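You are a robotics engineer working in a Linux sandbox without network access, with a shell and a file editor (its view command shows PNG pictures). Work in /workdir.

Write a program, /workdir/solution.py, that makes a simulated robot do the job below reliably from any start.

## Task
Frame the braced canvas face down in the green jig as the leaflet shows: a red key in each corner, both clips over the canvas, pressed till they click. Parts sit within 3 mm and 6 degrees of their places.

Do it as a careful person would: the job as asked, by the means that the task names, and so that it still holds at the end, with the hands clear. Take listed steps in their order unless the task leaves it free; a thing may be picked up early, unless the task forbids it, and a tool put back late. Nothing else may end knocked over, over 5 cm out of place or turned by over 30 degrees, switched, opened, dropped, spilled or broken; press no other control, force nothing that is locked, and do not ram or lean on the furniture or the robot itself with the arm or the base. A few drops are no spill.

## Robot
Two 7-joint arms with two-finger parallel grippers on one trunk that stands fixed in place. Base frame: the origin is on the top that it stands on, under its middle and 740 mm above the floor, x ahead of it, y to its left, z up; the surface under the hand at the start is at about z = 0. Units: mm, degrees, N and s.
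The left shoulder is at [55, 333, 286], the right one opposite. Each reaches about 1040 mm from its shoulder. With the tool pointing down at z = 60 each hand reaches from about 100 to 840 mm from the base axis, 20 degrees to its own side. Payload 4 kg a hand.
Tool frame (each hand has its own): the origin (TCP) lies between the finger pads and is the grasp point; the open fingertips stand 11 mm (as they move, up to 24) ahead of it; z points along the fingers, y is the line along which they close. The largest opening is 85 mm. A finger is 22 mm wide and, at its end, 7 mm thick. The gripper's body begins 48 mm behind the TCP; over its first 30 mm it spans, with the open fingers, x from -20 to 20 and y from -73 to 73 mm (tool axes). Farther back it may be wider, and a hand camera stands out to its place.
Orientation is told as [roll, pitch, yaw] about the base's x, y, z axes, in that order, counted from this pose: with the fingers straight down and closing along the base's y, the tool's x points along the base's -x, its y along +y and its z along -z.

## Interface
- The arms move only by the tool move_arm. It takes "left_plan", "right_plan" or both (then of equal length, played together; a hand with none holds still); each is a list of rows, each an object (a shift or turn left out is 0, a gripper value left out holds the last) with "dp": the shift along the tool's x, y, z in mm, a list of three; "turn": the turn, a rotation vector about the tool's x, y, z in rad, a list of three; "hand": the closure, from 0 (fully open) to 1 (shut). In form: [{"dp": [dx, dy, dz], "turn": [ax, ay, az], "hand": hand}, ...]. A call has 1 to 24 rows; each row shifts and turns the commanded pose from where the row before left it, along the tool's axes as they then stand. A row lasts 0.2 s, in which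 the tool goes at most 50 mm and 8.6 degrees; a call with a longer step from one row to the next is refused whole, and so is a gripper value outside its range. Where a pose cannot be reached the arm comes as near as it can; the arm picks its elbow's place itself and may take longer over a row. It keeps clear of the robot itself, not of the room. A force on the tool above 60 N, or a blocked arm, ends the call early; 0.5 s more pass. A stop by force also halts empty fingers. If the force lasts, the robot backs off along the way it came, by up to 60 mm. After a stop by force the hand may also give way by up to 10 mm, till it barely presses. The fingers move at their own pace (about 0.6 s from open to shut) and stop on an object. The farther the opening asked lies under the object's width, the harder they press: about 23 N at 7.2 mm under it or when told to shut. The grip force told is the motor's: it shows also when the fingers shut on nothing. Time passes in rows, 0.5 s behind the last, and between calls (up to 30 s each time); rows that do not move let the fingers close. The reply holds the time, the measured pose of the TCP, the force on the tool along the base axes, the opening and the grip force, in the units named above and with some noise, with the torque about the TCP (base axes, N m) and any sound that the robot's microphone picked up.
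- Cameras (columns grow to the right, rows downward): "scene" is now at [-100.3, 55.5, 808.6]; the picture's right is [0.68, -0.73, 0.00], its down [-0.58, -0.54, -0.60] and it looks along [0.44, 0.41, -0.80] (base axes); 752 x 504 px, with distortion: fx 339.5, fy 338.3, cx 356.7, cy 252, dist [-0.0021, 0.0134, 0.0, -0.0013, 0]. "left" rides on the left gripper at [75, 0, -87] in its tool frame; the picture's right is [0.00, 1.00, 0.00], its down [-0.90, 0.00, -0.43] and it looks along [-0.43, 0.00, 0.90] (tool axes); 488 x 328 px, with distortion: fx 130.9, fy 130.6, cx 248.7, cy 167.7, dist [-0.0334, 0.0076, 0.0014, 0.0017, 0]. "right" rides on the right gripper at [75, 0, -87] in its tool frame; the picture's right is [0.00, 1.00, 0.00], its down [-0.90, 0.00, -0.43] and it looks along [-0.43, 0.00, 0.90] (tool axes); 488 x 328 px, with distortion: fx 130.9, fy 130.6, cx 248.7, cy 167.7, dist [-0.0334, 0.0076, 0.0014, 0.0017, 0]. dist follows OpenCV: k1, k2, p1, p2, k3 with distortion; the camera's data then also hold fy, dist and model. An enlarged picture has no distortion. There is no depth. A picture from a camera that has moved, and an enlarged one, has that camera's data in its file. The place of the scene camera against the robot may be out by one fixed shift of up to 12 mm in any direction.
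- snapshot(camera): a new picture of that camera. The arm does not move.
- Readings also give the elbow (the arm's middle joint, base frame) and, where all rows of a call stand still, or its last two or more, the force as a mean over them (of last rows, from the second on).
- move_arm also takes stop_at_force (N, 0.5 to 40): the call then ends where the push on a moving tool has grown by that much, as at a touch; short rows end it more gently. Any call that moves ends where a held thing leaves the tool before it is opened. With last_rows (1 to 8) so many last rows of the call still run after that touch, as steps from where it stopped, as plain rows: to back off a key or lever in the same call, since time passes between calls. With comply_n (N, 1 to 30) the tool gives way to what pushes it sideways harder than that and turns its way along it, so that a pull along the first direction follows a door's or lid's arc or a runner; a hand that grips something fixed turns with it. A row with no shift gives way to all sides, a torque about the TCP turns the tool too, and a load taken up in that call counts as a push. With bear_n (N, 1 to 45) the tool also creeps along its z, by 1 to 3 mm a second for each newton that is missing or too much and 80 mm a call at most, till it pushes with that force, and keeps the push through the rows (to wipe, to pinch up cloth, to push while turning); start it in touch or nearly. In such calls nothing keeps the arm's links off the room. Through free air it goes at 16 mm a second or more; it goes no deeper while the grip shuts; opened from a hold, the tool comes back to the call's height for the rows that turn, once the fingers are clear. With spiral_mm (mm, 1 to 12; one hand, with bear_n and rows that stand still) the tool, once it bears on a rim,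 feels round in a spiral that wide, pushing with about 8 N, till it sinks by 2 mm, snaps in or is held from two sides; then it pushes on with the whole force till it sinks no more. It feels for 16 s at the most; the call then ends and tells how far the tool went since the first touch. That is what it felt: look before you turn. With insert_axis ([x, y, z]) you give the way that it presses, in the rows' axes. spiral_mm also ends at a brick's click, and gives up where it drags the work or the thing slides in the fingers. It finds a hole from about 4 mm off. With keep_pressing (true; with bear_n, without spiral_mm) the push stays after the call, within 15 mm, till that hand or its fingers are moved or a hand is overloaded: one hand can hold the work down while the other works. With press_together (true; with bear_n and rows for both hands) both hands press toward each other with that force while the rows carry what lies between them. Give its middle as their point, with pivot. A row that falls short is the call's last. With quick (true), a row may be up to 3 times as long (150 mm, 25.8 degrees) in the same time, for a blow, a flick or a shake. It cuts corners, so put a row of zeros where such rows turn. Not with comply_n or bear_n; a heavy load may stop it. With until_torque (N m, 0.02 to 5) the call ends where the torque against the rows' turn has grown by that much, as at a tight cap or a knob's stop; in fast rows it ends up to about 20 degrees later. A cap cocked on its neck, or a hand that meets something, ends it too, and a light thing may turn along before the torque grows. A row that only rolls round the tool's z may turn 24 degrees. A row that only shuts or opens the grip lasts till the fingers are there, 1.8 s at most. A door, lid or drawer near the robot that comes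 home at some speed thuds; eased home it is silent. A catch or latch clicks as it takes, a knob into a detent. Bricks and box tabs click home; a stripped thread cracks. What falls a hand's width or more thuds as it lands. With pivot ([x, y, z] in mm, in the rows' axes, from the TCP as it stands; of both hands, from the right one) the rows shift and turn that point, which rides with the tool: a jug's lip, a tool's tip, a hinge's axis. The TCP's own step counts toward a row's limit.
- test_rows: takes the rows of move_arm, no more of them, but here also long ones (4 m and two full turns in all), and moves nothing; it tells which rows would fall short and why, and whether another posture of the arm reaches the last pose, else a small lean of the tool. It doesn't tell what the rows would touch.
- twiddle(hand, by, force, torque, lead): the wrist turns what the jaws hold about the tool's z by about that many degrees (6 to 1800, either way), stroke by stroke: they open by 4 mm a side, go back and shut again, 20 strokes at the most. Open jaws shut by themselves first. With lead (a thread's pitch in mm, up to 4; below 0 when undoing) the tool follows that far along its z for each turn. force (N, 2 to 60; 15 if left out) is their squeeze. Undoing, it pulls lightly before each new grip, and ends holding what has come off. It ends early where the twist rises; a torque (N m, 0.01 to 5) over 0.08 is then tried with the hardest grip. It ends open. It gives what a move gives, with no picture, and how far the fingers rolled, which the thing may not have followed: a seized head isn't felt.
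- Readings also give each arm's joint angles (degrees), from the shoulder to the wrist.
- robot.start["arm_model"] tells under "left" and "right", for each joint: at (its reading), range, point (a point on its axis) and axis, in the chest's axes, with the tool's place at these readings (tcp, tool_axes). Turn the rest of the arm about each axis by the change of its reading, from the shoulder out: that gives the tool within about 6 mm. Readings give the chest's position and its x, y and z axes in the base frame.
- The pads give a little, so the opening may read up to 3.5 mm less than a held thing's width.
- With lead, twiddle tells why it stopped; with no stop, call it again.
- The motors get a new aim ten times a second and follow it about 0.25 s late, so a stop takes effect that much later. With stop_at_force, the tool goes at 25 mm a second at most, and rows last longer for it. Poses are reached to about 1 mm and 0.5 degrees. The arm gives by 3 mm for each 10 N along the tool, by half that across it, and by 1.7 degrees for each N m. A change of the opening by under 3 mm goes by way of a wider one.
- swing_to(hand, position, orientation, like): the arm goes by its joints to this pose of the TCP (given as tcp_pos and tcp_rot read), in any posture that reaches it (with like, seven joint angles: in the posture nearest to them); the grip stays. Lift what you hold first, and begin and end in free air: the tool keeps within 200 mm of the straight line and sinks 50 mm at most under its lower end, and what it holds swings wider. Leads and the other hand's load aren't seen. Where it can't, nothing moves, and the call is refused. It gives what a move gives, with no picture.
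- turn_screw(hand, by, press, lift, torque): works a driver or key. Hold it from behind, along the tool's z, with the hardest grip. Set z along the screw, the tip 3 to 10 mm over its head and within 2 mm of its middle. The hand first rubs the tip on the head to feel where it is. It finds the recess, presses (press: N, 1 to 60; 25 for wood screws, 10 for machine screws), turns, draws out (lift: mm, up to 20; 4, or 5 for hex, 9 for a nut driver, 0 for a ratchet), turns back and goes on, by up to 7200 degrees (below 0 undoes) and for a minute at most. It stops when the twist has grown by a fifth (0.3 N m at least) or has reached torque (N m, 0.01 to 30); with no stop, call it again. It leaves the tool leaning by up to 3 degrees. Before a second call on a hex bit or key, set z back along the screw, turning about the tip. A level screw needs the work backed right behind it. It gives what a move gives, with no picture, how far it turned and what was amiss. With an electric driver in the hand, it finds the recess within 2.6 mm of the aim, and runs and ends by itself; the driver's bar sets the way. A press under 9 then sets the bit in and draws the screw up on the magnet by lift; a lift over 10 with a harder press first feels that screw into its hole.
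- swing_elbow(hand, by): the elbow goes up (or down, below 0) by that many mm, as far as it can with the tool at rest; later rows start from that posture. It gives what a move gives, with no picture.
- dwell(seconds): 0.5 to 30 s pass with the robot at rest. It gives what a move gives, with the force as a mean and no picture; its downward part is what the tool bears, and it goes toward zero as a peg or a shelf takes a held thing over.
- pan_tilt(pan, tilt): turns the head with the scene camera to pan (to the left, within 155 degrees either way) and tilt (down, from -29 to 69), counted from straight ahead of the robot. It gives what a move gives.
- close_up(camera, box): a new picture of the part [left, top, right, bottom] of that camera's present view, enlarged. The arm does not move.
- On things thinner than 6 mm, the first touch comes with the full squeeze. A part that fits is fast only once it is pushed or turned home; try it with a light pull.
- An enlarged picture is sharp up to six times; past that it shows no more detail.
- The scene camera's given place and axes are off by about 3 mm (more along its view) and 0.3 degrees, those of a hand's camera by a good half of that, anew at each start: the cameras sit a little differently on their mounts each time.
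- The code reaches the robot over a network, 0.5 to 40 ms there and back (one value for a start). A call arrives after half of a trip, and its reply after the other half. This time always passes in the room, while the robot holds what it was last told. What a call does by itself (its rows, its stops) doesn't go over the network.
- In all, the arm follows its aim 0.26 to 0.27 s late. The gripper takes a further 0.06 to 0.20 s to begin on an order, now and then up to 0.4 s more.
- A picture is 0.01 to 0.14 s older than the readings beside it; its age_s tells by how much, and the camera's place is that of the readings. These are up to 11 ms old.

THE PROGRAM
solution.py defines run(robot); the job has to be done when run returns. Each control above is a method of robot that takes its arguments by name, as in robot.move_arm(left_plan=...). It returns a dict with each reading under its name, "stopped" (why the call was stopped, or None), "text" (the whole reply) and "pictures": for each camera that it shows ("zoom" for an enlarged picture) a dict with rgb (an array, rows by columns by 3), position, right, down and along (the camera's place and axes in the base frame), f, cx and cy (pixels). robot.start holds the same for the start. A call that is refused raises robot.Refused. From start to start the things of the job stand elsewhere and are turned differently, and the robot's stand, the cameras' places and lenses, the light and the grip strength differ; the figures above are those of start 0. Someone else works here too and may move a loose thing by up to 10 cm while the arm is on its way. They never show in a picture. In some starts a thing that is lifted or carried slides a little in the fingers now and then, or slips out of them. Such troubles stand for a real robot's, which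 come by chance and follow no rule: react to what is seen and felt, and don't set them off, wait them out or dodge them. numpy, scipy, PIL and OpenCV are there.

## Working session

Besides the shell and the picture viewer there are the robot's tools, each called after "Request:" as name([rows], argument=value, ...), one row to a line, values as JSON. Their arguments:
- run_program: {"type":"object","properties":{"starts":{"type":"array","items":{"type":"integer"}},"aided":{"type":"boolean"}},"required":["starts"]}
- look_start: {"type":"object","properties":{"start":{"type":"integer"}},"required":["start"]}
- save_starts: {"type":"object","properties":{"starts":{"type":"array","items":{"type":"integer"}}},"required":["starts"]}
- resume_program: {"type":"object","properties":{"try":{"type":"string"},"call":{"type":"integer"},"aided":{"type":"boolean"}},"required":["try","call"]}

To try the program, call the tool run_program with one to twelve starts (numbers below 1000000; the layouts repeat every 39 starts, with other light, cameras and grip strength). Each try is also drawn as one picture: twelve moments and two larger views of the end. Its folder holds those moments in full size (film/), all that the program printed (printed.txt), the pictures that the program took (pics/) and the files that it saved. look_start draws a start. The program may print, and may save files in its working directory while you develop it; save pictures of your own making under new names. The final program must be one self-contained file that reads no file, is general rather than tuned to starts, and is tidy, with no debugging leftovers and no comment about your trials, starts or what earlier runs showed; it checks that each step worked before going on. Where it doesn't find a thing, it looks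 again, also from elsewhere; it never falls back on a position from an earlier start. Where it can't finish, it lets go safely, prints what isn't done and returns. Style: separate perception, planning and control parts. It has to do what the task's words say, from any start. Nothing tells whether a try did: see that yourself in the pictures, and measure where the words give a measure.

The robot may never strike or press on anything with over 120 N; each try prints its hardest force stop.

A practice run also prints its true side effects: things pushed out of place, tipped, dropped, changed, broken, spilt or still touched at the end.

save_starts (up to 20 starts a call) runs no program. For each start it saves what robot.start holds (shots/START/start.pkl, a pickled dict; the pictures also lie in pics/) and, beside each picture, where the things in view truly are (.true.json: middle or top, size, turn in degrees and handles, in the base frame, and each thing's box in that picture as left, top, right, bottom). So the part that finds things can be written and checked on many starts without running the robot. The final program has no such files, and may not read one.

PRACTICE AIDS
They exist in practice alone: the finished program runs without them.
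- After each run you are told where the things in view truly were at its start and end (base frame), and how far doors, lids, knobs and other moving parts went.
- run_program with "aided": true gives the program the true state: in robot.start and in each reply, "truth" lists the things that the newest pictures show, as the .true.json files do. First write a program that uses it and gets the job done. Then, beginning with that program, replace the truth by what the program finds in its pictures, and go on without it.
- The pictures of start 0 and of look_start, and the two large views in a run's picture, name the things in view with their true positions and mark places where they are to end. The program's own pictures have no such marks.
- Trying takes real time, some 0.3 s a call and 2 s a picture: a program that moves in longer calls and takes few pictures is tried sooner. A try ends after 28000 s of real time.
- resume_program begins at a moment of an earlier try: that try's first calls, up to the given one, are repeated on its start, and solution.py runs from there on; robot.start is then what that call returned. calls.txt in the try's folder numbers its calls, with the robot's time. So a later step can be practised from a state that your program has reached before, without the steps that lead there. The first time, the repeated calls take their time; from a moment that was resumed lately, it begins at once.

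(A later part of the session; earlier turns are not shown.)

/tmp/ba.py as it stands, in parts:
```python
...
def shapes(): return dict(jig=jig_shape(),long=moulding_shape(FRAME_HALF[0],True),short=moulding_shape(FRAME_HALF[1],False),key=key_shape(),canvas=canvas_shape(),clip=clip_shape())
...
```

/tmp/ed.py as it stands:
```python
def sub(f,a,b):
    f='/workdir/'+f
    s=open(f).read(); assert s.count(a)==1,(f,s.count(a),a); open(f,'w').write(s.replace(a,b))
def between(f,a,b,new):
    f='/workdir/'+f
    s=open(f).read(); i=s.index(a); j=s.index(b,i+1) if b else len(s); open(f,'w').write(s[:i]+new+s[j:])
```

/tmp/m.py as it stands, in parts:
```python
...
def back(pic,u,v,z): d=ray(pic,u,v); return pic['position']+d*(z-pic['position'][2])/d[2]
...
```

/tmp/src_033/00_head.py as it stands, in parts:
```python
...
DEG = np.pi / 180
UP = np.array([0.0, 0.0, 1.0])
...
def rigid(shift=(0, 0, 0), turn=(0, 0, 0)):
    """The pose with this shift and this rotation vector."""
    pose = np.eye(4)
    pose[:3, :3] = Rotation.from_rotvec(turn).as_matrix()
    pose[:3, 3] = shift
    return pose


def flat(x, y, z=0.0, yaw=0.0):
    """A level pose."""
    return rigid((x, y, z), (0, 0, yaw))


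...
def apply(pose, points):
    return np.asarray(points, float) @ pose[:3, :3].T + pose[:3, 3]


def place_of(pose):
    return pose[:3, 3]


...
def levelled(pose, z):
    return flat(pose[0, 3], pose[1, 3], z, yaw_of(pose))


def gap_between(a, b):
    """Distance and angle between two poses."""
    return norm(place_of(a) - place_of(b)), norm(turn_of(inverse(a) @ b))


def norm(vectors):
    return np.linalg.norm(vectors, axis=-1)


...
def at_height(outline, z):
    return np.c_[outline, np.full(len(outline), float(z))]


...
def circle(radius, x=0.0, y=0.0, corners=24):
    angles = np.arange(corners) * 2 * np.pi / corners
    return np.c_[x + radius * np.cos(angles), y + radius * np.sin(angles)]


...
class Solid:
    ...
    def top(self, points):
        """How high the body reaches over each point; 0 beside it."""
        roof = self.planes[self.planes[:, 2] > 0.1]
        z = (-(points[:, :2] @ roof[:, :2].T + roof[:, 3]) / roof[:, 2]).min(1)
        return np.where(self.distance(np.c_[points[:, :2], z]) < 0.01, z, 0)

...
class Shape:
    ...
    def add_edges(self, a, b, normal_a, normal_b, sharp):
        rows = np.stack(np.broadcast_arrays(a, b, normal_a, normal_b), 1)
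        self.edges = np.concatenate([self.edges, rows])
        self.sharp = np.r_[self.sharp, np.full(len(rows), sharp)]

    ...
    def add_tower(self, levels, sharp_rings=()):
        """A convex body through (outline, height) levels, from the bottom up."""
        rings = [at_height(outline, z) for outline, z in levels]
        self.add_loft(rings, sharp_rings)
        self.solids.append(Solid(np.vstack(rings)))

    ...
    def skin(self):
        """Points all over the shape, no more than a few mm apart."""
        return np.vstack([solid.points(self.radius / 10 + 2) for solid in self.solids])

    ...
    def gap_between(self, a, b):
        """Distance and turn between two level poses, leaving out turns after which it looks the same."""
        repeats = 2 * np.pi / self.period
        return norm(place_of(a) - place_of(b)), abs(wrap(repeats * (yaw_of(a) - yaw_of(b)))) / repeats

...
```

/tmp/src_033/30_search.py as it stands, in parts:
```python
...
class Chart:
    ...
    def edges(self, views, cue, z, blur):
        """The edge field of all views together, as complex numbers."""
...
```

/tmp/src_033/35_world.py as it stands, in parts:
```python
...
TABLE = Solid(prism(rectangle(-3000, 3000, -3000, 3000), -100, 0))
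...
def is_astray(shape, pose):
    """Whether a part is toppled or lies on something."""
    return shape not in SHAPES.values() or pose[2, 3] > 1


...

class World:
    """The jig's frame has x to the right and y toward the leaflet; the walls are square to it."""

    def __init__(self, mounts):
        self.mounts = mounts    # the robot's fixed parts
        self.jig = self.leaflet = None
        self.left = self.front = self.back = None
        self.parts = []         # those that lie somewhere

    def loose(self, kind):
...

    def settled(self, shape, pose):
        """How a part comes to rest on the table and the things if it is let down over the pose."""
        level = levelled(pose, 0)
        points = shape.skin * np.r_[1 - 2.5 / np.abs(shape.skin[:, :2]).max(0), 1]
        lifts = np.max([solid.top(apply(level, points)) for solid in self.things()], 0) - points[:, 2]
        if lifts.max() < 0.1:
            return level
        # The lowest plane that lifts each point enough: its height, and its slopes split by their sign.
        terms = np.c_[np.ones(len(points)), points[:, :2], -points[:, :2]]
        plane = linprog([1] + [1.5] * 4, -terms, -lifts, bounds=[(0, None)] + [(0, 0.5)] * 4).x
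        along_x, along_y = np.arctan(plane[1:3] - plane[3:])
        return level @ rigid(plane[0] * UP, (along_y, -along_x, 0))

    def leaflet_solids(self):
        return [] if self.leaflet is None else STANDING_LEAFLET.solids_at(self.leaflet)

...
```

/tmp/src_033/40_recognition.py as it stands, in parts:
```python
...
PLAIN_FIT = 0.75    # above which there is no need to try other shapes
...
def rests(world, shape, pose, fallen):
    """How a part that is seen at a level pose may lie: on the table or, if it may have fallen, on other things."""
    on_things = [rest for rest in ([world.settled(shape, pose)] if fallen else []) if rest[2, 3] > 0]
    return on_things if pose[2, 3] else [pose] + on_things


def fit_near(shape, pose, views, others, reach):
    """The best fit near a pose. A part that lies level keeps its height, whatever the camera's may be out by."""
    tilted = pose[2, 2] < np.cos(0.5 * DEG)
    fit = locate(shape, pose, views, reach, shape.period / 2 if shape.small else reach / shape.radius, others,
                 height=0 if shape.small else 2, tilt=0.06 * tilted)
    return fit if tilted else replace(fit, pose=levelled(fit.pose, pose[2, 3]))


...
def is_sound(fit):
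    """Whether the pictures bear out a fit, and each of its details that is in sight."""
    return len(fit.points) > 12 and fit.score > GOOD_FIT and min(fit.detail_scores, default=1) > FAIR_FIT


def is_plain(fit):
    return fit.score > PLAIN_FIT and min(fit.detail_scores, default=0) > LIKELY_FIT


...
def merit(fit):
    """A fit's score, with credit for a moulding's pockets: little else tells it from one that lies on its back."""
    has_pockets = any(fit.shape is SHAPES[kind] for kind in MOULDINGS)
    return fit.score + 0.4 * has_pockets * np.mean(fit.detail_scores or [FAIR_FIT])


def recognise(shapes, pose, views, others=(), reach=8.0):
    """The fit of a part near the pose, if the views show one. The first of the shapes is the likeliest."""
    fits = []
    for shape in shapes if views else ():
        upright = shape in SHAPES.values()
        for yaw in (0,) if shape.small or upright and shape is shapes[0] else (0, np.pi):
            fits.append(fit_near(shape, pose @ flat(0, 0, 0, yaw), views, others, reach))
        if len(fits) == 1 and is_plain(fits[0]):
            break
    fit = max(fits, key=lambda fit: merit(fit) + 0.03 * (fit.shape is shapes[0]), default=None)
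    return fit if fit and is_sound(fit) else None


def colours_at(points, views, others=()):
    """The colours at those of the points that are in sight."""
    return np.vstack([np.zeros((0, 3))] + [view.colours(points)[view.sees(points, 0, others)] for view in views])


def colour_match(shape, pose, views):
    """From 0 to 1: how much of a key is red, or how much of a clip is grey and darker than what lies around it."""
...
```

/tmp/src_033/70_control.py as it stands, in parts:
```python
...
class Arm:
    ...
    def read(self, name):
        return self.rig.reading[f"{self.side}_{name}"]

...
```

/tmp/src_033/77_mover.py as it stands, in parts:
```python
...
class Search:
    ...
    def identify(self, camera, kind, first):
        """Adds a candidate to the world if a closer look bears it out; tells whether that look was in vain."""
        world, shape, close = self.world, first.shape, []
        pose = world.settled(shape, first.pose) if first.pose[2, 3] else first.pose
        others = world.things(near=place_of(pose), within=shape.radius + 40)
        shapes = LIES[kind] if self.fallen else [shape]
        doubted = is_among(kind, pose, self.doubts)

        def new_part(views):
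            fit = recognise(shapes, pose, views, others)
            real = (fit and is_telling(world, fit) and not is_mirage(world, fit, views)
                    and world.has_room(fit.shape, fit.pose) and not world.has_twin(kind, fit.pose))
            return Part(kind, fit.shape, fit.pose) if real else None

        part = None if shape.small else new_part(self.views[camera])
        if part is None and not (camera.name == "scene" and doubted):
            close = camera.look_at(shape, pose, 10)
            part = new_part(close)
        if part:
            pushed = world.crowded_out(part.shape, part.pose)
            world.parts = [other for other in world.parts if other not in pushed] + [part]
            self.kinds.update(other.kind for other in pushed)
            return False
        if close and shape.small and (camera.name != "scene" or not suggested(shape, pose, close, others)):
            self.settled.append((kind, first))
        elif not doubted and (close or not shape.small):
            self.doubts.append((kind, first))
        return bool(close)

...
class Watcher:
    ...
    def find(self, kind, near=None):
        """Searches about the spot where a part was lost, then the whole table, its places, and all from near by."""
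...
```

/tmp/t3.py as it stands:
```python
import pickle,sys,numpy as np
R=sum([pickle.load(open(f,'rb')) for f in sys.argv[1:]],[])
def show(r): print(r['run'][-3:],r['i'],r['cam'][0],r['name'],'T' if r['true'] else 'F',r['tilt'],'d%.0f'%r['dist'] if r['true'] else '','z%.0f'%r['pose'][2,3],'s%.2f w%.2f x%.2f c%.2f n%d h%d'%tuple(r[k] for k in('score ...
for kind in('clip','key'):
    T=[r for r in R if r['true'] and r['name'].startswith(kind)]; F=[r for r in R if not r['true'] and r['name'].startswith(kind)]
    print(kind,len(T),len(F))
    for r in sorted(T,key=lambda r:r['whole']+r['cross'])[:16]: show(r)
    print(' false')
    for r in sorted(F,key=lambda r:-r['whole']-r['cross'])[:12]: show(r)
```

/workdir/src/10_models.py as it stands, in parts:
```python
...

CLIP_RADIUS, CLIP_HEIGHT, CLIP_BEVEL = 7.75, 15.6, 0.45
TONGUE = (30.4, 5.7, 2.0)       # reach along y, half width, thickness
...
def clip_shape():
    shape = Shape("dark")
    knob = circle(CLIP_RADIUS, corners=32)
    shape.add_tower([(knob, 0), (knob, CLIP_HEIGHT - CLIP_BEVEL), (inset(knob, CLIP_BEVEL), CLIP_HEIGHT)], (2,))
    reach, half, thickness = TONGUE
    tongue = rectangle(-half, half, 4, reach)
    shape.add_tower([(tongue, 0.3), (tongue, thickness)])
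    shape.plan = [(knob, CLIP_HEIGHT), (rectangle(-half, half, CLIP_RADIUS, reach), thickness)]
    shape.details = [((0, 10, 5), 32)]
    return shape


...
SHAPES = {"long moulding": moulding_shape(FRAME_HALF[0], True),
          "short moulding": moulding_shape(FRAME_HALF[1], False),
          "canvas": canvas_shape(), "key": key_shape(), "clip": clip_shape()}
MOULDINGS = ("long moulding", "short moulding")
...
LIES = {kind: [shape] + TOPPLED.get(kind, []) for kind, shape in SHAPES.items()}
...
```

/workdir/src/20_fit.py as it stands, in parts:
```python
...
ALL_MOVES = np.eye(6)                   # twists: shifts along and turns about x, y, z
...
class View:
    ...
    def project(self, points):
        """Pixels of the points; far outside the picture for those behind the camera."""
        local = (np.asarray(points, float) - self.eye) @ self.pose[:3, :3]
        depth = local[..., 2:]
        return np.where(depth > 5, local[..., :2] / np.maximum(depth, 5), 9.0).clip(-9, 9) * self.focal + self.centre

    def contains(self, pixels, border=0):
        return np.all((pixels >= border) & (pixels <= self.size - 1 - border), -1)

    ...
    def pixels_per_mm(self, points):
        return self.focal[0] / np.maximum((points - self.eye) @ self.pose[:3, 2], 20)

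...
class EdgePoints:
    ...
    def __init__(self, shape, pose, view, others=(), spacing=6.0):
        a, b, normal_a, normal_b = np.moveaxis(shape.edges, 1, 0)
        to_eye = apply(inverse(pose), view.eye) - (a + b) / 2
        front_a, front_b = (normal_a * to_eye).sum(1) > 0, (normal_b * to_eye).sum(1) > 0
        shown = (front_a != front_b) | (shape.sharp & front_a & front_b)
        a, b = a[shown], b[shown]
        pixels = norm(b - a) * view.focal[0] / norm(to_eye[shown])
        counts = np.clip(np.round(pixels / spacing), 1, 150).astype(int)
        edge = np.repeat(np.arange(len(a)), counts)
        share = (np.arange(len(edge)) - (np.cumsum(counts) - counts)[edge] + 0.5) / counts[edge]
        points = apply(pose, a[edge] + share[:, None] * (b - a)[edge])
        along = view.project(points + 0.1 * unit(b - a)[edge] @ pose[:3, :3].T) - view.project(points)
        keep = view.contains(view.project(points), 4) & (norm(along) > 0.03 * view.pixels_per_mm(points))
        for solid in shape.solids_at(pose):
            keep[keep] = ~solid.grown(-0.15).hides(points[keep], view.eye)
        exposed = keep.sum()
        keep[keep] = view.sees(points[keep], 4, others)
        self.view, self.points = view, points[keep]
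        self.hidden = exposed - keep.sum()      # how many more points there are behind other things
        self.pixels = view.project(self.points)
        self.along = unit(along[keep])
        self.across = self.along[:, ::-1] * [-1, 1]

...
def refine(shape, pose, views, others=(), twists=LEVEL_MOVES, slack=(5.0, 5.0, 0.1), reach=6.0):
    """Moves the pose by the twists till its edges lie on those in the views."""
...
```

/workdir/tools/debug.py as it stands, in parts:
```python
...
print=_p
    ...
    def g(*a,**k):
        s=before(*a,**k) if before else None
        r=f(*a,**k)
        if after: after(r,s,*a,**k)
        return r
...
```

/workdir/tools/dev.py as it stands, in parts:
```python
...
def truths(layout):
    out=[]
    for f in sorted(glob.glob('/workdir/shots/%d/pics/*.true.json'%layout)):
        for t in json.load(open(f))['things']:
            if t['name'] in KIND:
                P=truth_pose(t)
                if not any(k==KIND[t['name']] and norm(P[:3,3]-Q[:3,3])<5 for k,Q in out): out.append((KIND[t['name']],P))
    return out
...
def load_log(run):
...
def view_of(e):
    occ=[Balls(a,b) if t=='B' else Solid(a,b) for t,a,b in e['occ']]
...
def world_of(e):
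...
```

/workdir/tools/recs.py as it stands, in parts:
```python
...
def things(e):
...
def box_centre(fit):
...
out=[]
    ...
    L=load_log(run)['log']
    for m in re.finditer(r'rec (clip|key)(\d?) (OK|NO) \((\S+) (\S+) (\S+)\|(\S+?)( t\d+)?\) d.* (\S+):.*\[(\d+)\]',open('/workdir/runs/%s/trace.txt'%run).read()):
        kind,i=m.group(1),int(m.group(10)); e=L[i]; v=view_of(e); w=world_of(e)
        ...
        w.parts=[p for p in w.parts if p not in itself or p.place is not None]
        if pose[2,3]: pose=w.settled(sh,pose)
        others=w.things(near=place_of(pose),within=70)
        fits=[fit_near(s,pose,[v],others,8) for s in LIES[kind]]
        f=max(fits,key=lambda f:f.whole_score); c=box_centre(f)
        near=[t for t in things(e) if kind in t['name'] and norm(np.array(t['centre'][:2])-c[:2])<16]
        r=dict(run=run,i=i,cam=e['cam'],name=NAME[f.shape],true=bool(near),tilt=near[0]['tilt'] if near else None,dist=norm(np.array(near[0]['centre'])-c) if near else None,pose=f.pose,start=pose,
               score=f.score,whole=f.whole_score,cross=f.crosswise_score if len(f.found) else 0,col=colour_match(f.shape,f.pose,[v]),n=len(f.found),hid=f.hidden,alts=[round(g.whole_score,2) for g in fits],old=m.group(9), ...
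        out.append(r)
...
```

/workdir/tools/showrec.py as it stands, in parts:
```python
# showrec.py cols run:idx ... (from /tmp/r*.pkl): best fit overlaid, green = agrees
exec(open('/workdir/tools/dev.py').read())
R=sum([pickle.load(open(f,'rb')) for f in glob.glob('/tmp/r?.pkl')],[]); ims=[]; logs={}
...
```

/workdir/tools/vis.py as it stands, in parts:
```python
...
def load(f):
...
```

View /workdir/view/a.png

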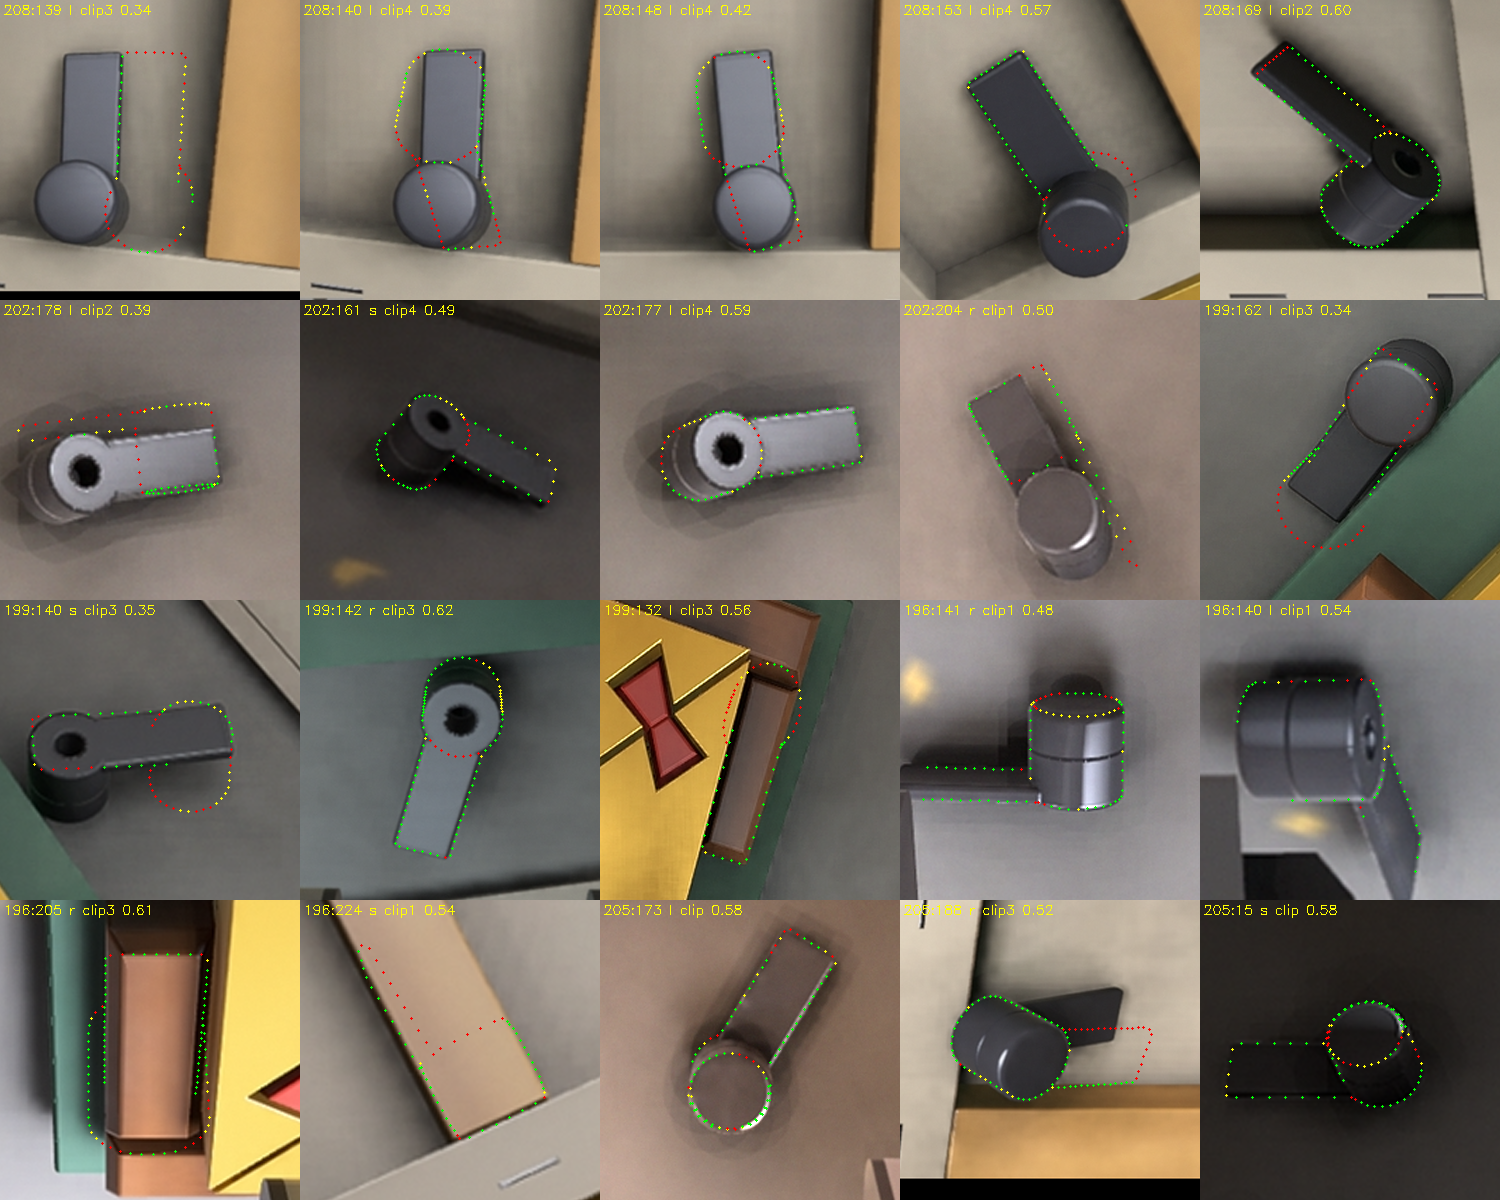

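```bash
cd /workdir; python3 - <<'EOF'
exec(open('/tmp/ed.py').read())
sub('src/10_models.py','''    shape.add_tower([(tongue, 0.3), (tongue, thickness)])
''','''    x, y, z = shape.edges[:, :2].mean(1).T
    apart = (np.abs(x) > half) | (y < 0) | (z > 0)      # from where the knob runs on into the tongue
    shape.edges, shape.sharp = shape.edges[apart], shape.sharp[apart]
    shape.add_tower([(tongue, 0.3), (tongue, thickness)])
    hole = at_height(circle(HOLE_RADIUS, corners=16), 0)
    shape.add_edges(hole, np.roll(hole, -1, 0), -UP, -UP, True)
''')
sub('src/10_models.py','CLIP_RADIUS, CLIP_HEIGHT, CLIP_BEVEL = 7.75, 15.6, 0.45','CLIP_RADIUS, CLIP_HEIGHT, CLIP_BEVEL, HOLE_RADIUS = 7.75, 15.6, 0.45, 2.8')
sub('src/40_recognition.py','''    """A fit's score, with credit for a moulding's pockets: little else tells it from one that lies on its back."""
    has_pockets = any(fit.shape is SHAPES[kind] for kind in MOULDINGS)
''','''    """A fit's score, with credit for a moulding's pockets: little else tells it from one that lies on its back."""
    if fit.shape.small:
        return fit.whole_score
    has_pockets = any(fit.shape is SHAPES[kind] for kind in MOULDINGS)
''')
sub('src/40_recognition.py','''def colours_at(''','''def recognise_fallen(world, shapes, pose, views, others, reach):
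    """The same for a small part that may lie on other things: each way that it could come to rest there is tried."""
    fits = []
    for shape in shapes if views else ():
        fit = fit_near(shape, pose, views, others, reach)
        rest = world.settled(shape, fit.pose)
        distance, angle = gap_between(rest, fit.pose)
        if distance > 1 or angle > 3 * DEG:
            fits += [fit] * (not is_astray(shape, fit.pose) or distance < 5)
            fit = fit_near(shape, rest, views, others, 8)
        fits.append(fit)
        if len(fits) == 1 and is_plain(fit):
            break
    fit = max(fits, key=lambda fit: merit(fit) + 0.03 * (fit.shape is shapes[0]), default=None)
    return fit


def colours_at(''')
sub('tools/recs.py','''        fits=[fit_near(s,pose,[v],others,8) for s in LIES[kind]]
        f=max(fits,key=lambda f:f.whole_score); c=box_centre(f)
''','''        t0=time.time(); f=recognise_fallen(w,sorted(LIES[kind],key=lambda s:s is not sh),pose,[v],others,0.8*SHAPES[kind].radius); fits=[]; c=box_centre(f); dt=time.time()-t0
''')
sub('tools/recs.py',"alts=[round(g.whole_score,2) for g in fits]","alts='%.1fs'%dt")
EOF
(timeout 560 python3 tools/recs.py /tmp/r1.pkl 033_start196 033_start199 033_start208 & timeout 560 python3 tools/recs.py /tmp/r2.pkl 033_start202 033_start205; wait); python3 /tmp/t3.py /tmp/r1.pkl /tmp/r2.pkl | head -32
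```

```text
clip 96 164
208 139 l clip3 T 18 d12 z19 s0.34 w0.34 x0.13 c0.55 n63 h0 [np.float64(0.26), np.float64(0.33), np.float64(0.31), np.float64(0.34), np.float64(0.3)] 
202 178 l clip2 T 152 d7 z0 s0.39 w0.39 x0.12 c0.57 n73 h0 [np.float64(0.3), np.float64(0.39), np.float64(0.39), np.float64(0.34), np.float64(0.32)] 
199 162 l clip3 T 0 d4 z0 s0.35 w0.34 x0.18 c0.93 n70 h11 [np.float64(0.31), np.float64(0.31), np.float64(0.31), np.float64(0.34), np.float64(0.26)] 
199 140 s clip3 T 180 d4 z0 s0.35 w0.35 x0.18 c0.87 n67 h0 [np.float64(0.34), np.float64(0.26), np.float64(0.24), np.float64(0.35), np.float64(0.24)] 
208 140 l clip4 T 18 d9 z19 s0.40 w0.39 x0.25 c0.94 n81 h11 [np.float64(0.32), np.float64(0.31), np.float64(0.23), np.float64(0.32), np.float64(0.39)] 
208 148 l clip4 T 18 d9 z19 s0.43 w0.42 x0.34 c0.85 n76 h9 [np.float64(0.33), np.float64(0.36), np.float64(0.4), np.float64(0.35), np.float64(0.42)] 
202 204 r clip1 T 0 d6 z0 s0.50 w0.50 x0.32 c1.00 n57 h0 [np.float64(0.33), np.float64(0.5), np.float64(0.46), np.float64(0.39), np.float64(0.31)] 
202 161 s clip4 T 152 d10 z0 s0.49 w0.49 x0.33 c0.63 n61 h0 [np.float64(0.21), np.float64(0.44), np.float64(0.36), np.float64(0.34), np.float64(0.49)] 
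196 141 r clip1 T 90 d3 z0 s0.51 w0.48 x0.44 c0.90 n87 h13 [np.float64(0.35), np.float64(0.48), np.float64(0.37), np.float64(0.36), np.float64(0.36)] 
208 153 l clip4 T 18 d8 z19 s0.57 w0.57 x0.37 c0.94 n74 h1 [np.float64(0.54), np.float64(0.37), np.float64(0.35), np.float64(0.46), np.float64(0.57)] noroom
202 177 l clip4 T 152 d3 z0 s0.59 w0.59 x0.39 c0.20 n71 h0 [np.float64(0.54), np.float64(0.39), np.float64(0.44), np.float64(0.5), np.float64(0.59)] 
205 173 l clip T 0 d4 z0 s0.58 w0.58 x0.41 c0.97 n94 h0 [np.float64(0.58), np.float64(0.31), np.float64(0.36), np.float64(0.54), np.float64(0.5)] 
196 140 l clip1 T 90 d4 z0 s0.64 w0.54 x0.45 c0.94 n54 h25 [np.float64(0.32), np.float64(0.54), np.float64(0.43), np.float64(0.31), np.float64(0.45)] 
199 142 r clip3 T 180 d3 z0 s0.62 w0.62 x0.38 c0.21 n88 h0 [np.float64(0.61), np.float64(0.38), np.float64(0.4), np.float64(0.62), np.float64(0.51)] 
205 188 r clip3 T 20 d2 z31 s0.52 w0.52 x0.48 c0.69 n90 h1 [np.float64(0.44), np.float64(0.37), np.float64(0.44), np.float64(0.52), np.float64(0.38)] 
205 15 s clip T 0 d4 z0 s0.58 w0.58 x0.42 c0.93 n91 h0 [np.float64(0.58), np.float64(0.38), np.float64(0.37), np.float64(0.44), np.float64(0.38)] 
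 false
199 132 l clip3 F None  z25 s0.60 w0.56 x0.46 c0.39 n50 h9  
196 205 r clip3 F None  z24 s0.61 w0.61 x0.41 c0.05 n94 h0  
199 175 r clip3 F None  z25 s0.57 w0.53 x0.41 c0.40 n51 h9  
196 224 s clip1 F None  z33 s0.54 w0.54 x0.36 c0.32 n63 h0  
196 218 s clip1 F None  z33 s0.53 w0.53 x0.35 c0.33 n63 h0  
196 170 s clip1 F None  z33 s0.56 w0.56 x0.33 c0.34 n63 h0  
196 163 s clip1 F None  z33 s0.55 w0.55 x0.31 c0.33 n63 h0  
199 138 s clip2 F None  z20 s0.70 w0.70 x0.15 c0.00 n77 h0  noroom
199 171 r clip2 F None  z12 s0.53 w0.53 x0.32 c0.77 n83 h0  noroom
205 189 r clip4 F None  z23 s0.48 w0.41 x0.43 c0.68 n42 h28  noroom
208 145 l clip F None  z27 s0.50 w0.49 x0.35 c0.05 n102 h6  
196 154 l clip1 F None  z33 s0.47 w0.45 x0.39 c0.51 n82 h9  
key 81 9
205 100 l key1 T 0 d4 z0 s0.65 w0.39 x0.00 c0.67 n10 h40 [np.float64(0.31), np.float64(0.39), np.float64(0.35)] Traceback (most recent call last):
  File "/workdir/tools/recs.py", line 21, in <module>
    t0=time.time(); f=recognise_fallen(w,sorted(LIES[kind],key=lambda s:s is not sh),pose,[v],others,0.8*SHAPES[kind].radius); fits=[]; c=box_centre(f); dt=time.time()-t0
                      ~~~~~~~~~~~~~~~~^^^^^^^^^^^^^^^^^^^^^^^^^^^^^^^^^^^^^^^^^^^^^^^^^^^^^^^^^^^^^^^^^^^^^^^^^^^^^^^^^^^^^^^
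  File "/workdir/src/40_recognition.py", line 140, in recognise_fallen
    fits += [fit] * (not is_astray(shape, fit.pose) or distance < 5)
            ~~~~~~^~~~~~~~~~~~~~~~~~~~~~~~~~~~~~~~~~~~~~~~~~~~~~~~~~
TypeError: can't multiply sequence by non-int of type 'numpy.bool'
Traceback (most recent call last):
  File "/workdir/tools/recs.py", line 21, in <module>
    t0=time.time(); f=recognise_fallen(w,sorted(LIES[kind],key=lambda s:s is not sh),pose,[v],others,0.8*SHAPES[kind].radius); fits=[]; c=box_centre(f); dt=time.time()-t0
                      ~~~~~~~~~~~~~~~~^^^^^^^^^^^^^^^^^^^^^^^^^^^^^^^^^^^^^^^^^^^^^^^^^^^^^^^^^^^^^^^^^^^^^^^^^^^^^^^^^^^^^^^
  File "/workdir/src/40_recognition.py", line 140, in recognise_fallen
    fits += [fit] * (not is_astray(shape, fit.pose) or distance < 5)
            ~~~~~~^~~~~~~~~~~~~~~~~~~~~~~~~~~~~~~~~~~~~~~~~~~~~~~~~~
TypeError: can't multiply sequence by non-int of type 'numpy.bool'
```

```bash
cd /workdir; python3 - <<'EOF'
exec(open('/tmp/ed.py').read())
s=open('/workdir/src/40_recognition.py').read()
a=s.index('def recognise(shapes'); b=s.index('def colours_at(')
s=s[:a]+'''def fits_at_rest(shape, pose, views, others, reach):
    """Fits of a small part near a pose, at heights at which the things under it let it lie."""
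    fit = fit_near(shape, pose, views, others, reach)
    rest = settled(shape, fit.pose, others)
    distance, angle = gap_between(rest, fit.pose)
    if distance < 1 and angle < 3 * DEG:
        return [fit]
    return [fit_near(shape, rest, views, others, 8)] + ([fit] if distance < 5 else [])


def best_fit(shapes, pose, views, others, reach):
    """The best fit near the pose of a part that has one of some shapes, of which the first is the likeliest."""
    fits = []
    for shape in shapes:
        if shape.small and len(shapes) > 1:
            fits += fits_at_rest(shape, pose, views, others, reach)
        else:
            one_way = shape.small or shape is shapes[0] and shape in SHAPES.values()
            fits += [fit_near(shape, pose @ flat(0, 0, 0, yaw), views, others, reach)
                     for yaw in ((0,) if one_way else (0, np.pi))]
        if len(fits) == 1 and is_plain(fits[0]):
            break
    return max(fits, key=lambda fit: merit(fit) + 0.03 * (fit.shape is shapes[0]))


def recognise(shapes, pose, views, others=(), reach=8.0):
    """That fit, if the views bear it out."""
    fit = best_fit(shapes, pose, views, others, reach) if views else None
    return fit if fit and is_sound(fit) else None


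'''+s[b:]
s=s.replace("[world.settled(shape, pose)]","[settled(shape, pose, world.things())]")
s=s.replace("    return fit.score > PLAIN_FIT and min(","    return fit.whole_score > PLAIN_FIT and min(") if False else s
open('/workdir/src/40_recognition.py','w').write(s)
s=open('/workdir/src/35_world.py').read()
a=s.index('    def settled(self'); b=s.index('    def leaflet_solids')
s=s[:a]+s[b:]
s=s.replace('''class World:
''','''def settled(shape, pose, solids):
    """How a part comes to rest on the table and the solids if it is let down over the pose."""
    level = levelled(pose, 0)
    points = shape.skin * np.r_[1 - 2.5 / np.abs(shape.skin[:, :2]).max(0), 1]
    lifts = np.max([solid.top(apply(level, points)) for solid in [TABLE, *solids]], 0) - points[:, 2]
    if lifts.max() < 0.1:
        return level
    # The lowest plane that lifts each point enough: its height, and its slopes split by their sign.
    terms = np.c_[np.ones(len(points)), points[:, :2], -points[:, :2]]
    plane = linprog([1] + [1.5] * 4, -terms, -lifts, bounds=[(0, None)] + [(0, 0.5)] * 4).x
    along_x, along_y = np.arctan(plane[1:3] - plane[3:])
    return level @ rigid(plane[0] * UP, (along_y, -along_x, 0))


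class World:
''')
open('/workdir/src/35_world.py','w').write(s)
sub('src/77_mover.py','''        pose = world.settled(shape, first.pose) if first.pose[2, 3] else first.pose
        others = world.things(near=place_of(pose), within=shape.radius + 40)
''','''        others = world.things(near=place_of(first.pose), within=shape.radius + 40)
        pose = settled(shape, first.pose, others) if first.pose[2, 3] else first.pose
''')
sub('tools/recs.py','recognise_fallen(w,','best_fit(')
sub('tools/recs.py','w.settled(sh,pose)','settled(sh,pose,w.things())')
EOF
grep -n "\.settled(" src/*.py tools/*.py | grep -v "self.settled.app"; rm /tmp/r?.pkl
(timeout 560 python3 tools/recs.py /tmp/r1.pkl 033_start196 033_start199 033_start208 & timeout 560 python3 tools/recs.py /tmp/r2.pkl 033_start202 033_start205; wait); python3 /tmp/t3.py /tmp/r1.pkl /tmp/r2.pkl | head -32
```

```text
clip 102 158
199 177 r clip1 T 0 d8 z0 s0.46 w0.46 x0.35 c0.09 n29 h0 1.4s 
208 153 l clip T 18 d4 z33 s0.53 w0.53 x0.35 c0.87 n130 h0 1.8s 
199 178 r clip1 T 0 d7 z0 s0.50 w0.50 x0.38 c0.19 n46 h0 1.9s 
196 141 r clip1 T 90 d3 z0 s0.52 w0.49 x0.44 c0.90 n86 h13 0.6s 
196 140 l clip1 T 90 d4 z0 s0.57 w0.49 x0.46 c0.94 n60 h25 0.5s 
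205 173 l clip T 0 d4 z0 s0.58 w0.58 x0.40 c0.97 n94 h0 0.6s 
199 182 r clip T 0 d11 z12 s0.64 w0.47 x0.52 c0.77 n51 h53 1.1s noroom
208 140 l clip T 18 d11 z19 s0.62 w0.62 x0.38 c0.55 n98 h0 1.2s 
205 15 s clip T 0 d4 z0 s0.58 w0.58 x0.42 c0.93 n91 h0 0.5s 
205 175 l clip T 0 d4 z0 s0.54 w0.54 x0.49 c0.81 n93 h0 0.5s 
202 161 s clip4 T 152 d9 z0 s0.57 w0.57 x0.47 c0.63 n69 h0 0.5s 
208 139 l clip T 18 d11 z19 s0.64 w0.64 x0.42 c0.66 n94 h0 1.3s 
199 196 r clip T 0 d11 z12 s0.57 w0.55 x0.52 c0.82 n95 h7 2.0s noroom
205 14 s clip T 0 d4 z0 s0.59 w0.59 x0.49 c0.94 n88 h0 0.5s 
205 176 l clip T 0 d4 z0 s0.59 w0.59 x0.49 c0.66 n114 h2 1.2s 
208 169 l clip2 T 90 d3 z19 s0.63 w0.62 x0.46 c0.82 n101 h3 1.1s 
 false
199 131 l clip3 F None  z25 s0.77 w0.76 x0.58 c0.40 n42 h1  
208 168 l clip3 F None  z25 s0.79 w0.72 x0.52 c0.02 n28 h5  
196 255 r clip3 F None  z25 s0.67 w0.64 x0.48 c0.00 n47 h3  
208 138 l clip F None  z29 s0.59 w0.57 x0.53 c0.90 n107 h7  
202 212 r clip1 F None  z25 s0.69 w0.69 x0.25 c0.06 n75 h0  
196 170 s clip1 F None  z33 s0.53 w0.53 x0.37 c0.36 n72 h0  
196 163 s clip1 F None  z33 s0.53 w0.53 x0.37 c0.36 n72 h0  
196 205 r clip3 F None  z25 s0.59 w0.59 x0.31 c0.07 n108 h0  
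208 151 s clip2 F None  z33 s0.63 w0.63 x0.25 c0.84 n73 h0  
196 154 l clip1 F None  z33 s0.47 w0.46 x0.39 c0.51 n95 h9  
202 217 r clip1 F None  z28 s0.71 w0.71 x0.11 c0.09 n76 h0  
196 242 r clip2 F None  z24 s0.71 w0.71 x0.11 c0.02 n71 h0  
key 81 9
205 100 l key1 T 0 d10 z0 s0.56 w0.35 x-0.01 c0.00 n9 h47 0.1s 
```

```bash
cd /workdir; python3 tools/showrec.py 5 199:177,178,182,196,131 208:153,140,139,168,138,151 196:255,170,154 202:212
```

```text
(no output)
```

View /workdir/view/a.png

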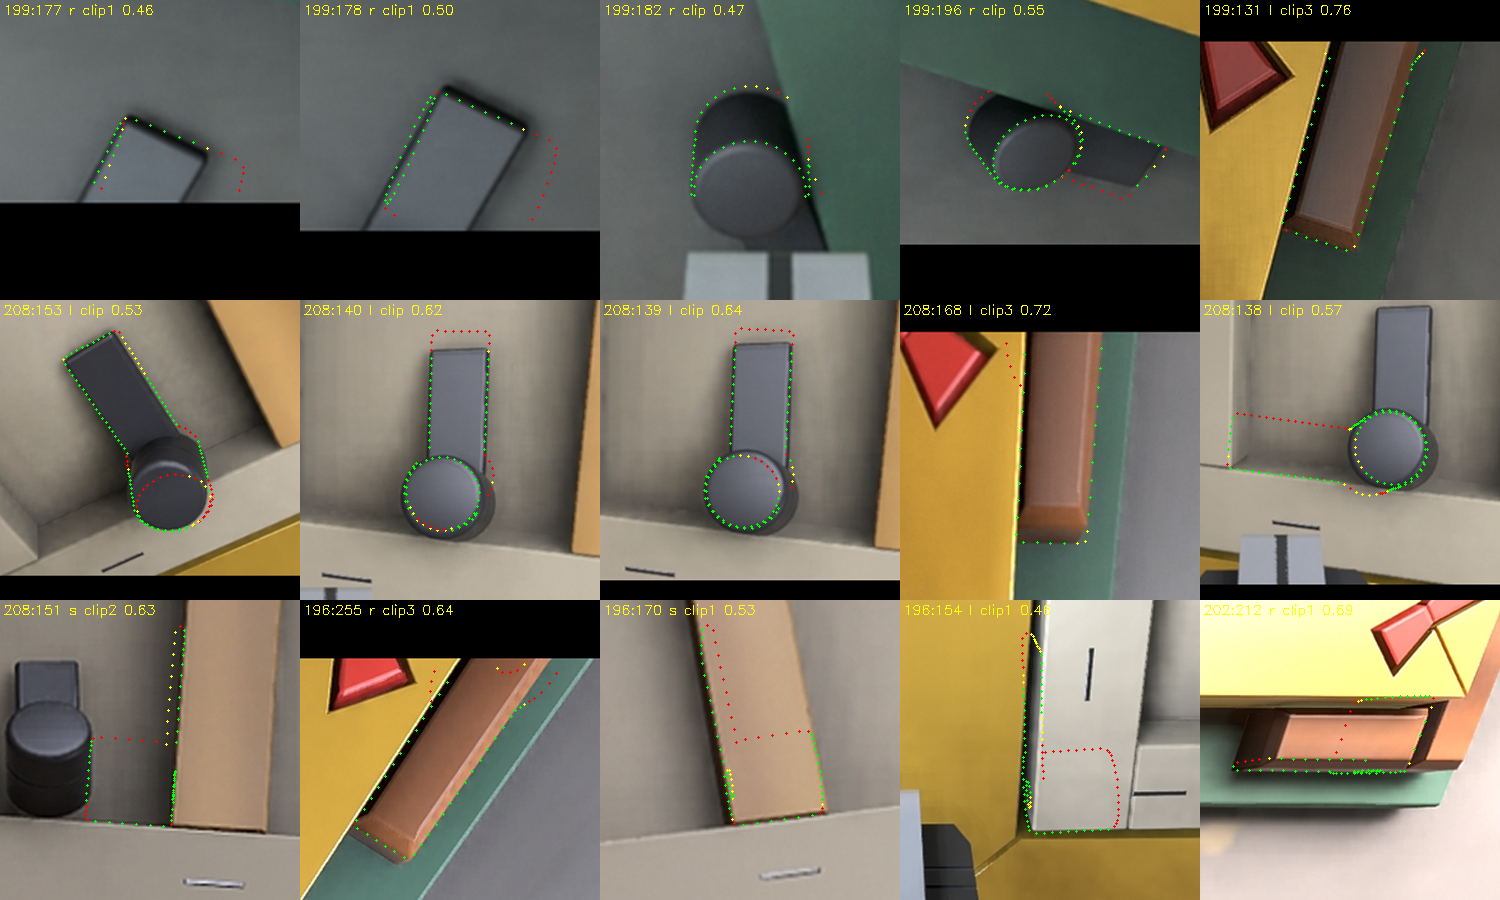

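```bash
cd /workdir; python3 - <<'EOF'
exec(open('/tmp/ed.py').read())
sub('src/20_fit.py','''        keep = view.contains(view.project(points), 4) & (norm(along) > 0.03 * view.pixels_per_mm(points))
''','''        keep = norm(along) > 0.03 * view.pixels_per_mm(points)
        keep &= shape.small or view.contains(view.project(points), 4)
''')
sub('src/20_fit.py','# how many more points there are behind other things','# how many more there are behind other things or cut off')
between('src/40_recognition.py','def fits_at_rest(','def best_fit(','''def fits_at_rest(shape, pose, views, others, reach):
    """Fits of a small part near a pose, at heights at which the things under it let it lie, or leaning on them."""
    fit = fit_near(shape, pose, views, others, reach)
    rest = settled(shape, fit.pose, others)
    distance, angle = gap_between(rest, fit.pose)
    fits = [fit] if distance < 5 else []
    if distance > 1 or angle > 3 * DEG:
        fits.append(fit_near(shape, rest, views, others, 8))
    if rest[2, 3] > 1 and fits[-1].whole_score > 0.4:
        leaning = refine(shape, fits[-1].pose, views, others, ALL_MOVES, (5, 5, 4, 0.2, 0.2, 0.1), reach=16)
        fits += [leaning] if leaning.whole_score > fits[-1].whole_score + 0.08 else []
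    return fits


''')
EOF
grep -n "def between" -A8 /tmp/ed.py; grep -n "def best_fit" src/40_recognition.py
(timeout 560 python3 tools/recs.py /tmp/r1.pkl 033_start196 033_start199 033_start208 & timeout 560 python3 tools/recs.py /tmp/r2.pkl 033_start202 033_start205; wait); python3 /tmp/t3.py /tmp/r1.pkl /tmp/r2.pkl | head -30
```

```text
4:def between(f,a,b,new):
5-    f='/workdir/'+f
6-    s=open(f).read(); i=s.index(a); j=s.index(b,i+1) if b else len(s); open(f,'w').write(s[:i]+new+s[j:])
133:def best_fit(shapes, pose, views, others, reach):
clip 102 158
199 177 r clip1 T 0 d8 z0 s0.46 w0.36 x0.35 c0.09 n29 h54 1.4s 
199 178 r clip1 T 0 d7 z0 s0.50 w0.41 x0.38 c0.19 n46 h41 1.9s 
196 141 r clip1 T 90 d3 z0 s0.52 w0.49 x0.44 c0.90 n86 h13 0.5s 
196 140 l clip1 T 90 d4 z0 s0.57 w0.49 x0.46 c0.94 n60 h25 0.4s 
205 173 l clip T 0 d4 z0 s0.58 w0.58 x0.40 c0.97 n94 h0 0.7s 
199 182 r clip T 0 d11 z12 s0.64 w0.47 x0.52 c0.77 n51 h53 1.1s noroom
208 140 l clip T 18 d11 z19 s0.62 w0.62 x0.38 c0.55 n98 h0 1.3s 
205 15 s clip T 0 d4 z0 s0.58 w0.58 x0.42 c0.93 n91 h0 0.5s 
205 175 l clip T 0 d4 z0 s0.54 w0.54 x0.49 c0.81 n93 h0 0.6s 
202 161 s clip4 T 152 d9 z0 s0.57 w0.57 x0.47 c0.63 n69 h0 0.5s 
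199 196 r clip T 0 d11 z12 s0.57 w0.55 x0.52 c0.82 n95 h7 2.1s noroom
205 14 s clip T 0 d4 z0 s0.59 w0.59 x0.49 c0.94 n88 h0 0.5s 
205 176 l clip T 0 d4 z0 s0.59 w0.59 x0.49 c0.66 n114 h2 1.3s 
196 15 s clip T 0 d8 z0 s0.59 w0.59 x0.56 c0.91 n89 h0 0.8s 
196 133 r clip1 T 90 d4 z0 s0.64 w0.64 x0.54 c0.96 n82 h0 0.5s 
196 135 r clip T 0 d4 z0 s0.69 w0.60 x0.58 c0.97 n88 h29 0.5s 
 false
208 138 l clip F None  z29 s0.59 w0.57 x0.53 c0.90 n107 h7  
208 168 l clip3 F None  z25 s0.79 w0.48 x0.52 c0.02 n28 h52  
196 255 r clip3 F None  z25 s0.67 w0.51 x0.48 c0.00 n47 h38  
199 131 l clip3 F None  z20 s0.70 w0.53 x0.43 c0.40 n52 h39  noroom
202 212 r clip1 F None  z25 s0.69 w0.69 x0.25 c0.06 n75 h0  
196 170 s clip1 F None  z33 s0.53 w0.53 x0.37 c0.36 n72 h0  
196 163 s clip1 F None  z33 s0.53 w0.53 x0.37 c0.36 n72 h0  
196 205 r clip3 F None  z25 s0.59 w0.59 x0.31 c0.07 n108 h0  
208 151 s clip2 F None  z33 s0.63 w0.63 x0.25 c0.84 n73 h0  
196 154 l clip1 F None  z33 s0.47 w0.46 x0.39 c0.51 n95 h9  
202 217 r clip1 F None  z28 s0.71 w0.71 x0.11 c0.09 n76 h0  
196 242 r clip2 F None  z24 s0.71 w0.71 x0.11 c0.02 n71 h0  
```

```bash
cd /workdir; cat > /tmp/t4.py <<'EOF'
exec(open('/workdir/tools/dev.py').read())
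out=[]
runs=[p.split('/')[-2] for p in sorted(glob.glob('/workdir/runs/0[23]*/log.pkl')) if int(p.split('/')[-2][:3])>=24][int(sys.argv[1])::2]
for run in runs:
    k=int(run.split('start')[1])%39; T=truths(k)+([('key',flat(60.1,405.2,0,47*DEG))] if k==3 else [])
    L=load_log(run)['log']; txt=open('/workdir/runs/%s/trace.txt'%run).read(); txt=txt[:txt.find('PLAN')]
    for m in re.finditer(r'rec (clip|key) (OK|NO) \((\S+) (\S+) (0.0)\|(\S+?)\) d.* (\S+):.*\[(\d+)\]',txt):
        kind,i=m.group(1),int(m.group(8)); e=L[i]; v=view_of(e); w=world_of(e)
        pose=flat(*map(float,m.group(3,4,5)),float(m.group(6))*DEG)
        f=best_fit([SHAPES[kind]],pose,[v],w.things(near=place_of(pose),within=70),8)
        if not len(f.found): continue
        true=any(kk==kind and norm(P[:2,3]-f.pose[:2,3])<16 for kk,P in T); c=colour_match(f.shape,f.pose,[v])
        out.append((kind,true,round((f.whole_score+f.crosswise_score)/2+0.25*c,2),round(f.score+0.25*c,2),run,i,e['cam'][0],'s%.2f w%.2f x%.2f c%.2f'%(f.score,f.whole_score,f.crosswise_score,c)))
pickle.dump(out,open('/tmp/u%s.pkl'%sys.argv[1],'wb'))
EOF
(timeout 560 python3 /tmp/t4.py 0 & timeout 560 python3 /tmp/t4.py 1; wait); python3 - <<'EOF'
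import pickle
R=pickle.load(open('/tmp/u0.pkl','rb'))+pickle.load(open('/tmp/u1.pkl','rb'))
for kind in('clip','key'):
    T=sorted([r for r in R if r[0]==kind and r[1]],key=lambda r:r[2]); F=sorted([r for r in R if r[0]==kind and not r[1]],key=lambda r:-r[2])
    print(kind,len(T),len(F))
    for r in T[:12]+F[:6]: print('  ',*r[1:])
EOF
```

```text
clip 96 25
   True 0.59 0.68 025_start120 32 l s0.63 w0.63 x0.44 c0.21
   True 0.59 0.88 029_start195 15 s s0.64 w0.35 x0.34 c0.99
   True 0.6 0.69 026_start120 31 l s0.64 w0.64 x0.47 c0.20
   True 0.63 0.87 027_start44 42 l s0.63 w0.46 x0.31 c0.95
   True 0.63 0.94 029_start159 12 s s0.69 w0.39 x0.36 c0.99
   True 0.72 0.81 024_start89 16 s s0.57 w0.50 x0.47 c0.97
   True 0.72 0.78 027_start42 29 l s0.72 w0.72 x0.61 c0.22
   True 0.74 0.82 033_start205 15 s s0.58 w0.58 x0.42 c0.93
   True 0.75 0.94 032_start81 12 s s0.69 w0.50 x0.50 c0.99
   True 0.77 0.82 033_start205 14 s s0.59 w0.59 x0.49 c0.94
   True 0.78 0.82 027_start165 14 s s0.59 w0.59 x0.50 c0.94
   True 0.78 0.92 027_start44 35 l s0.68 w0.61 x0.48 c0.96
   False 0.54 0.62 027_start158 15 s s0.43 w0.40 x0.30 c0.75
   False 0.53 0.68 029_start195 16 s s0.45 w0.39 x0.19 c0.95
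   False 0.53 0.57 033_start196 16 s s0.33 w0.33 x0.24 c0.97
   False 0.52 0.59 029_start195 18 s s0.42 w0.40 x0.30 c0.66
   False 0.49 0.57 025_start120 15 s s0.38 w0.37 x0.23 c0.77
   False 0.49 0.58 029_start195 17 s s0.36 w0.36 x0.20 c0.86
key 191 0
   True 0.83 0.99 029_start159 15 s s0.75 w0.57 x0.62 c0.96
   True 0.83 0.9 029_start173 9 s s0.67 w0.67 x0.52 c0.94
   True 0.83 0.9 032_start173 9 s s0.66 w0.66 x0.52 c0.94
   True 0.85 0.91 027_start170 13 s s0.67 w0.67 x0.55 c0.97
   True 0.85 0.89 032_start167 12 s s0.65 w0.65 x0.57 c0.97
   True 0.86 0.99 024_start95 13 s s0.75 w0.65 x0.58 c0.96
   True 0.86 0.9 026_start136 16 s s0.66 w0.66 x0.58 c0.97
   True 0.87 0.91 025_start136 14 s s0.67 w0.67 x0.58 c0.97
   True 0.87 0.92 027_start170 12 s s0.67 w0.67 x0.58 c0.97
   True 0.87 0.92 027_start58 13 s s0.68 w0.68 x0.58 c0.97
   True 0.87 0.92 033_start205 11 s s0.68 w0.68 x0.58 c0.97
   True 0.88 0.94 024_start97 11 s s0.70 w0.70 x0.59 c0.97
```

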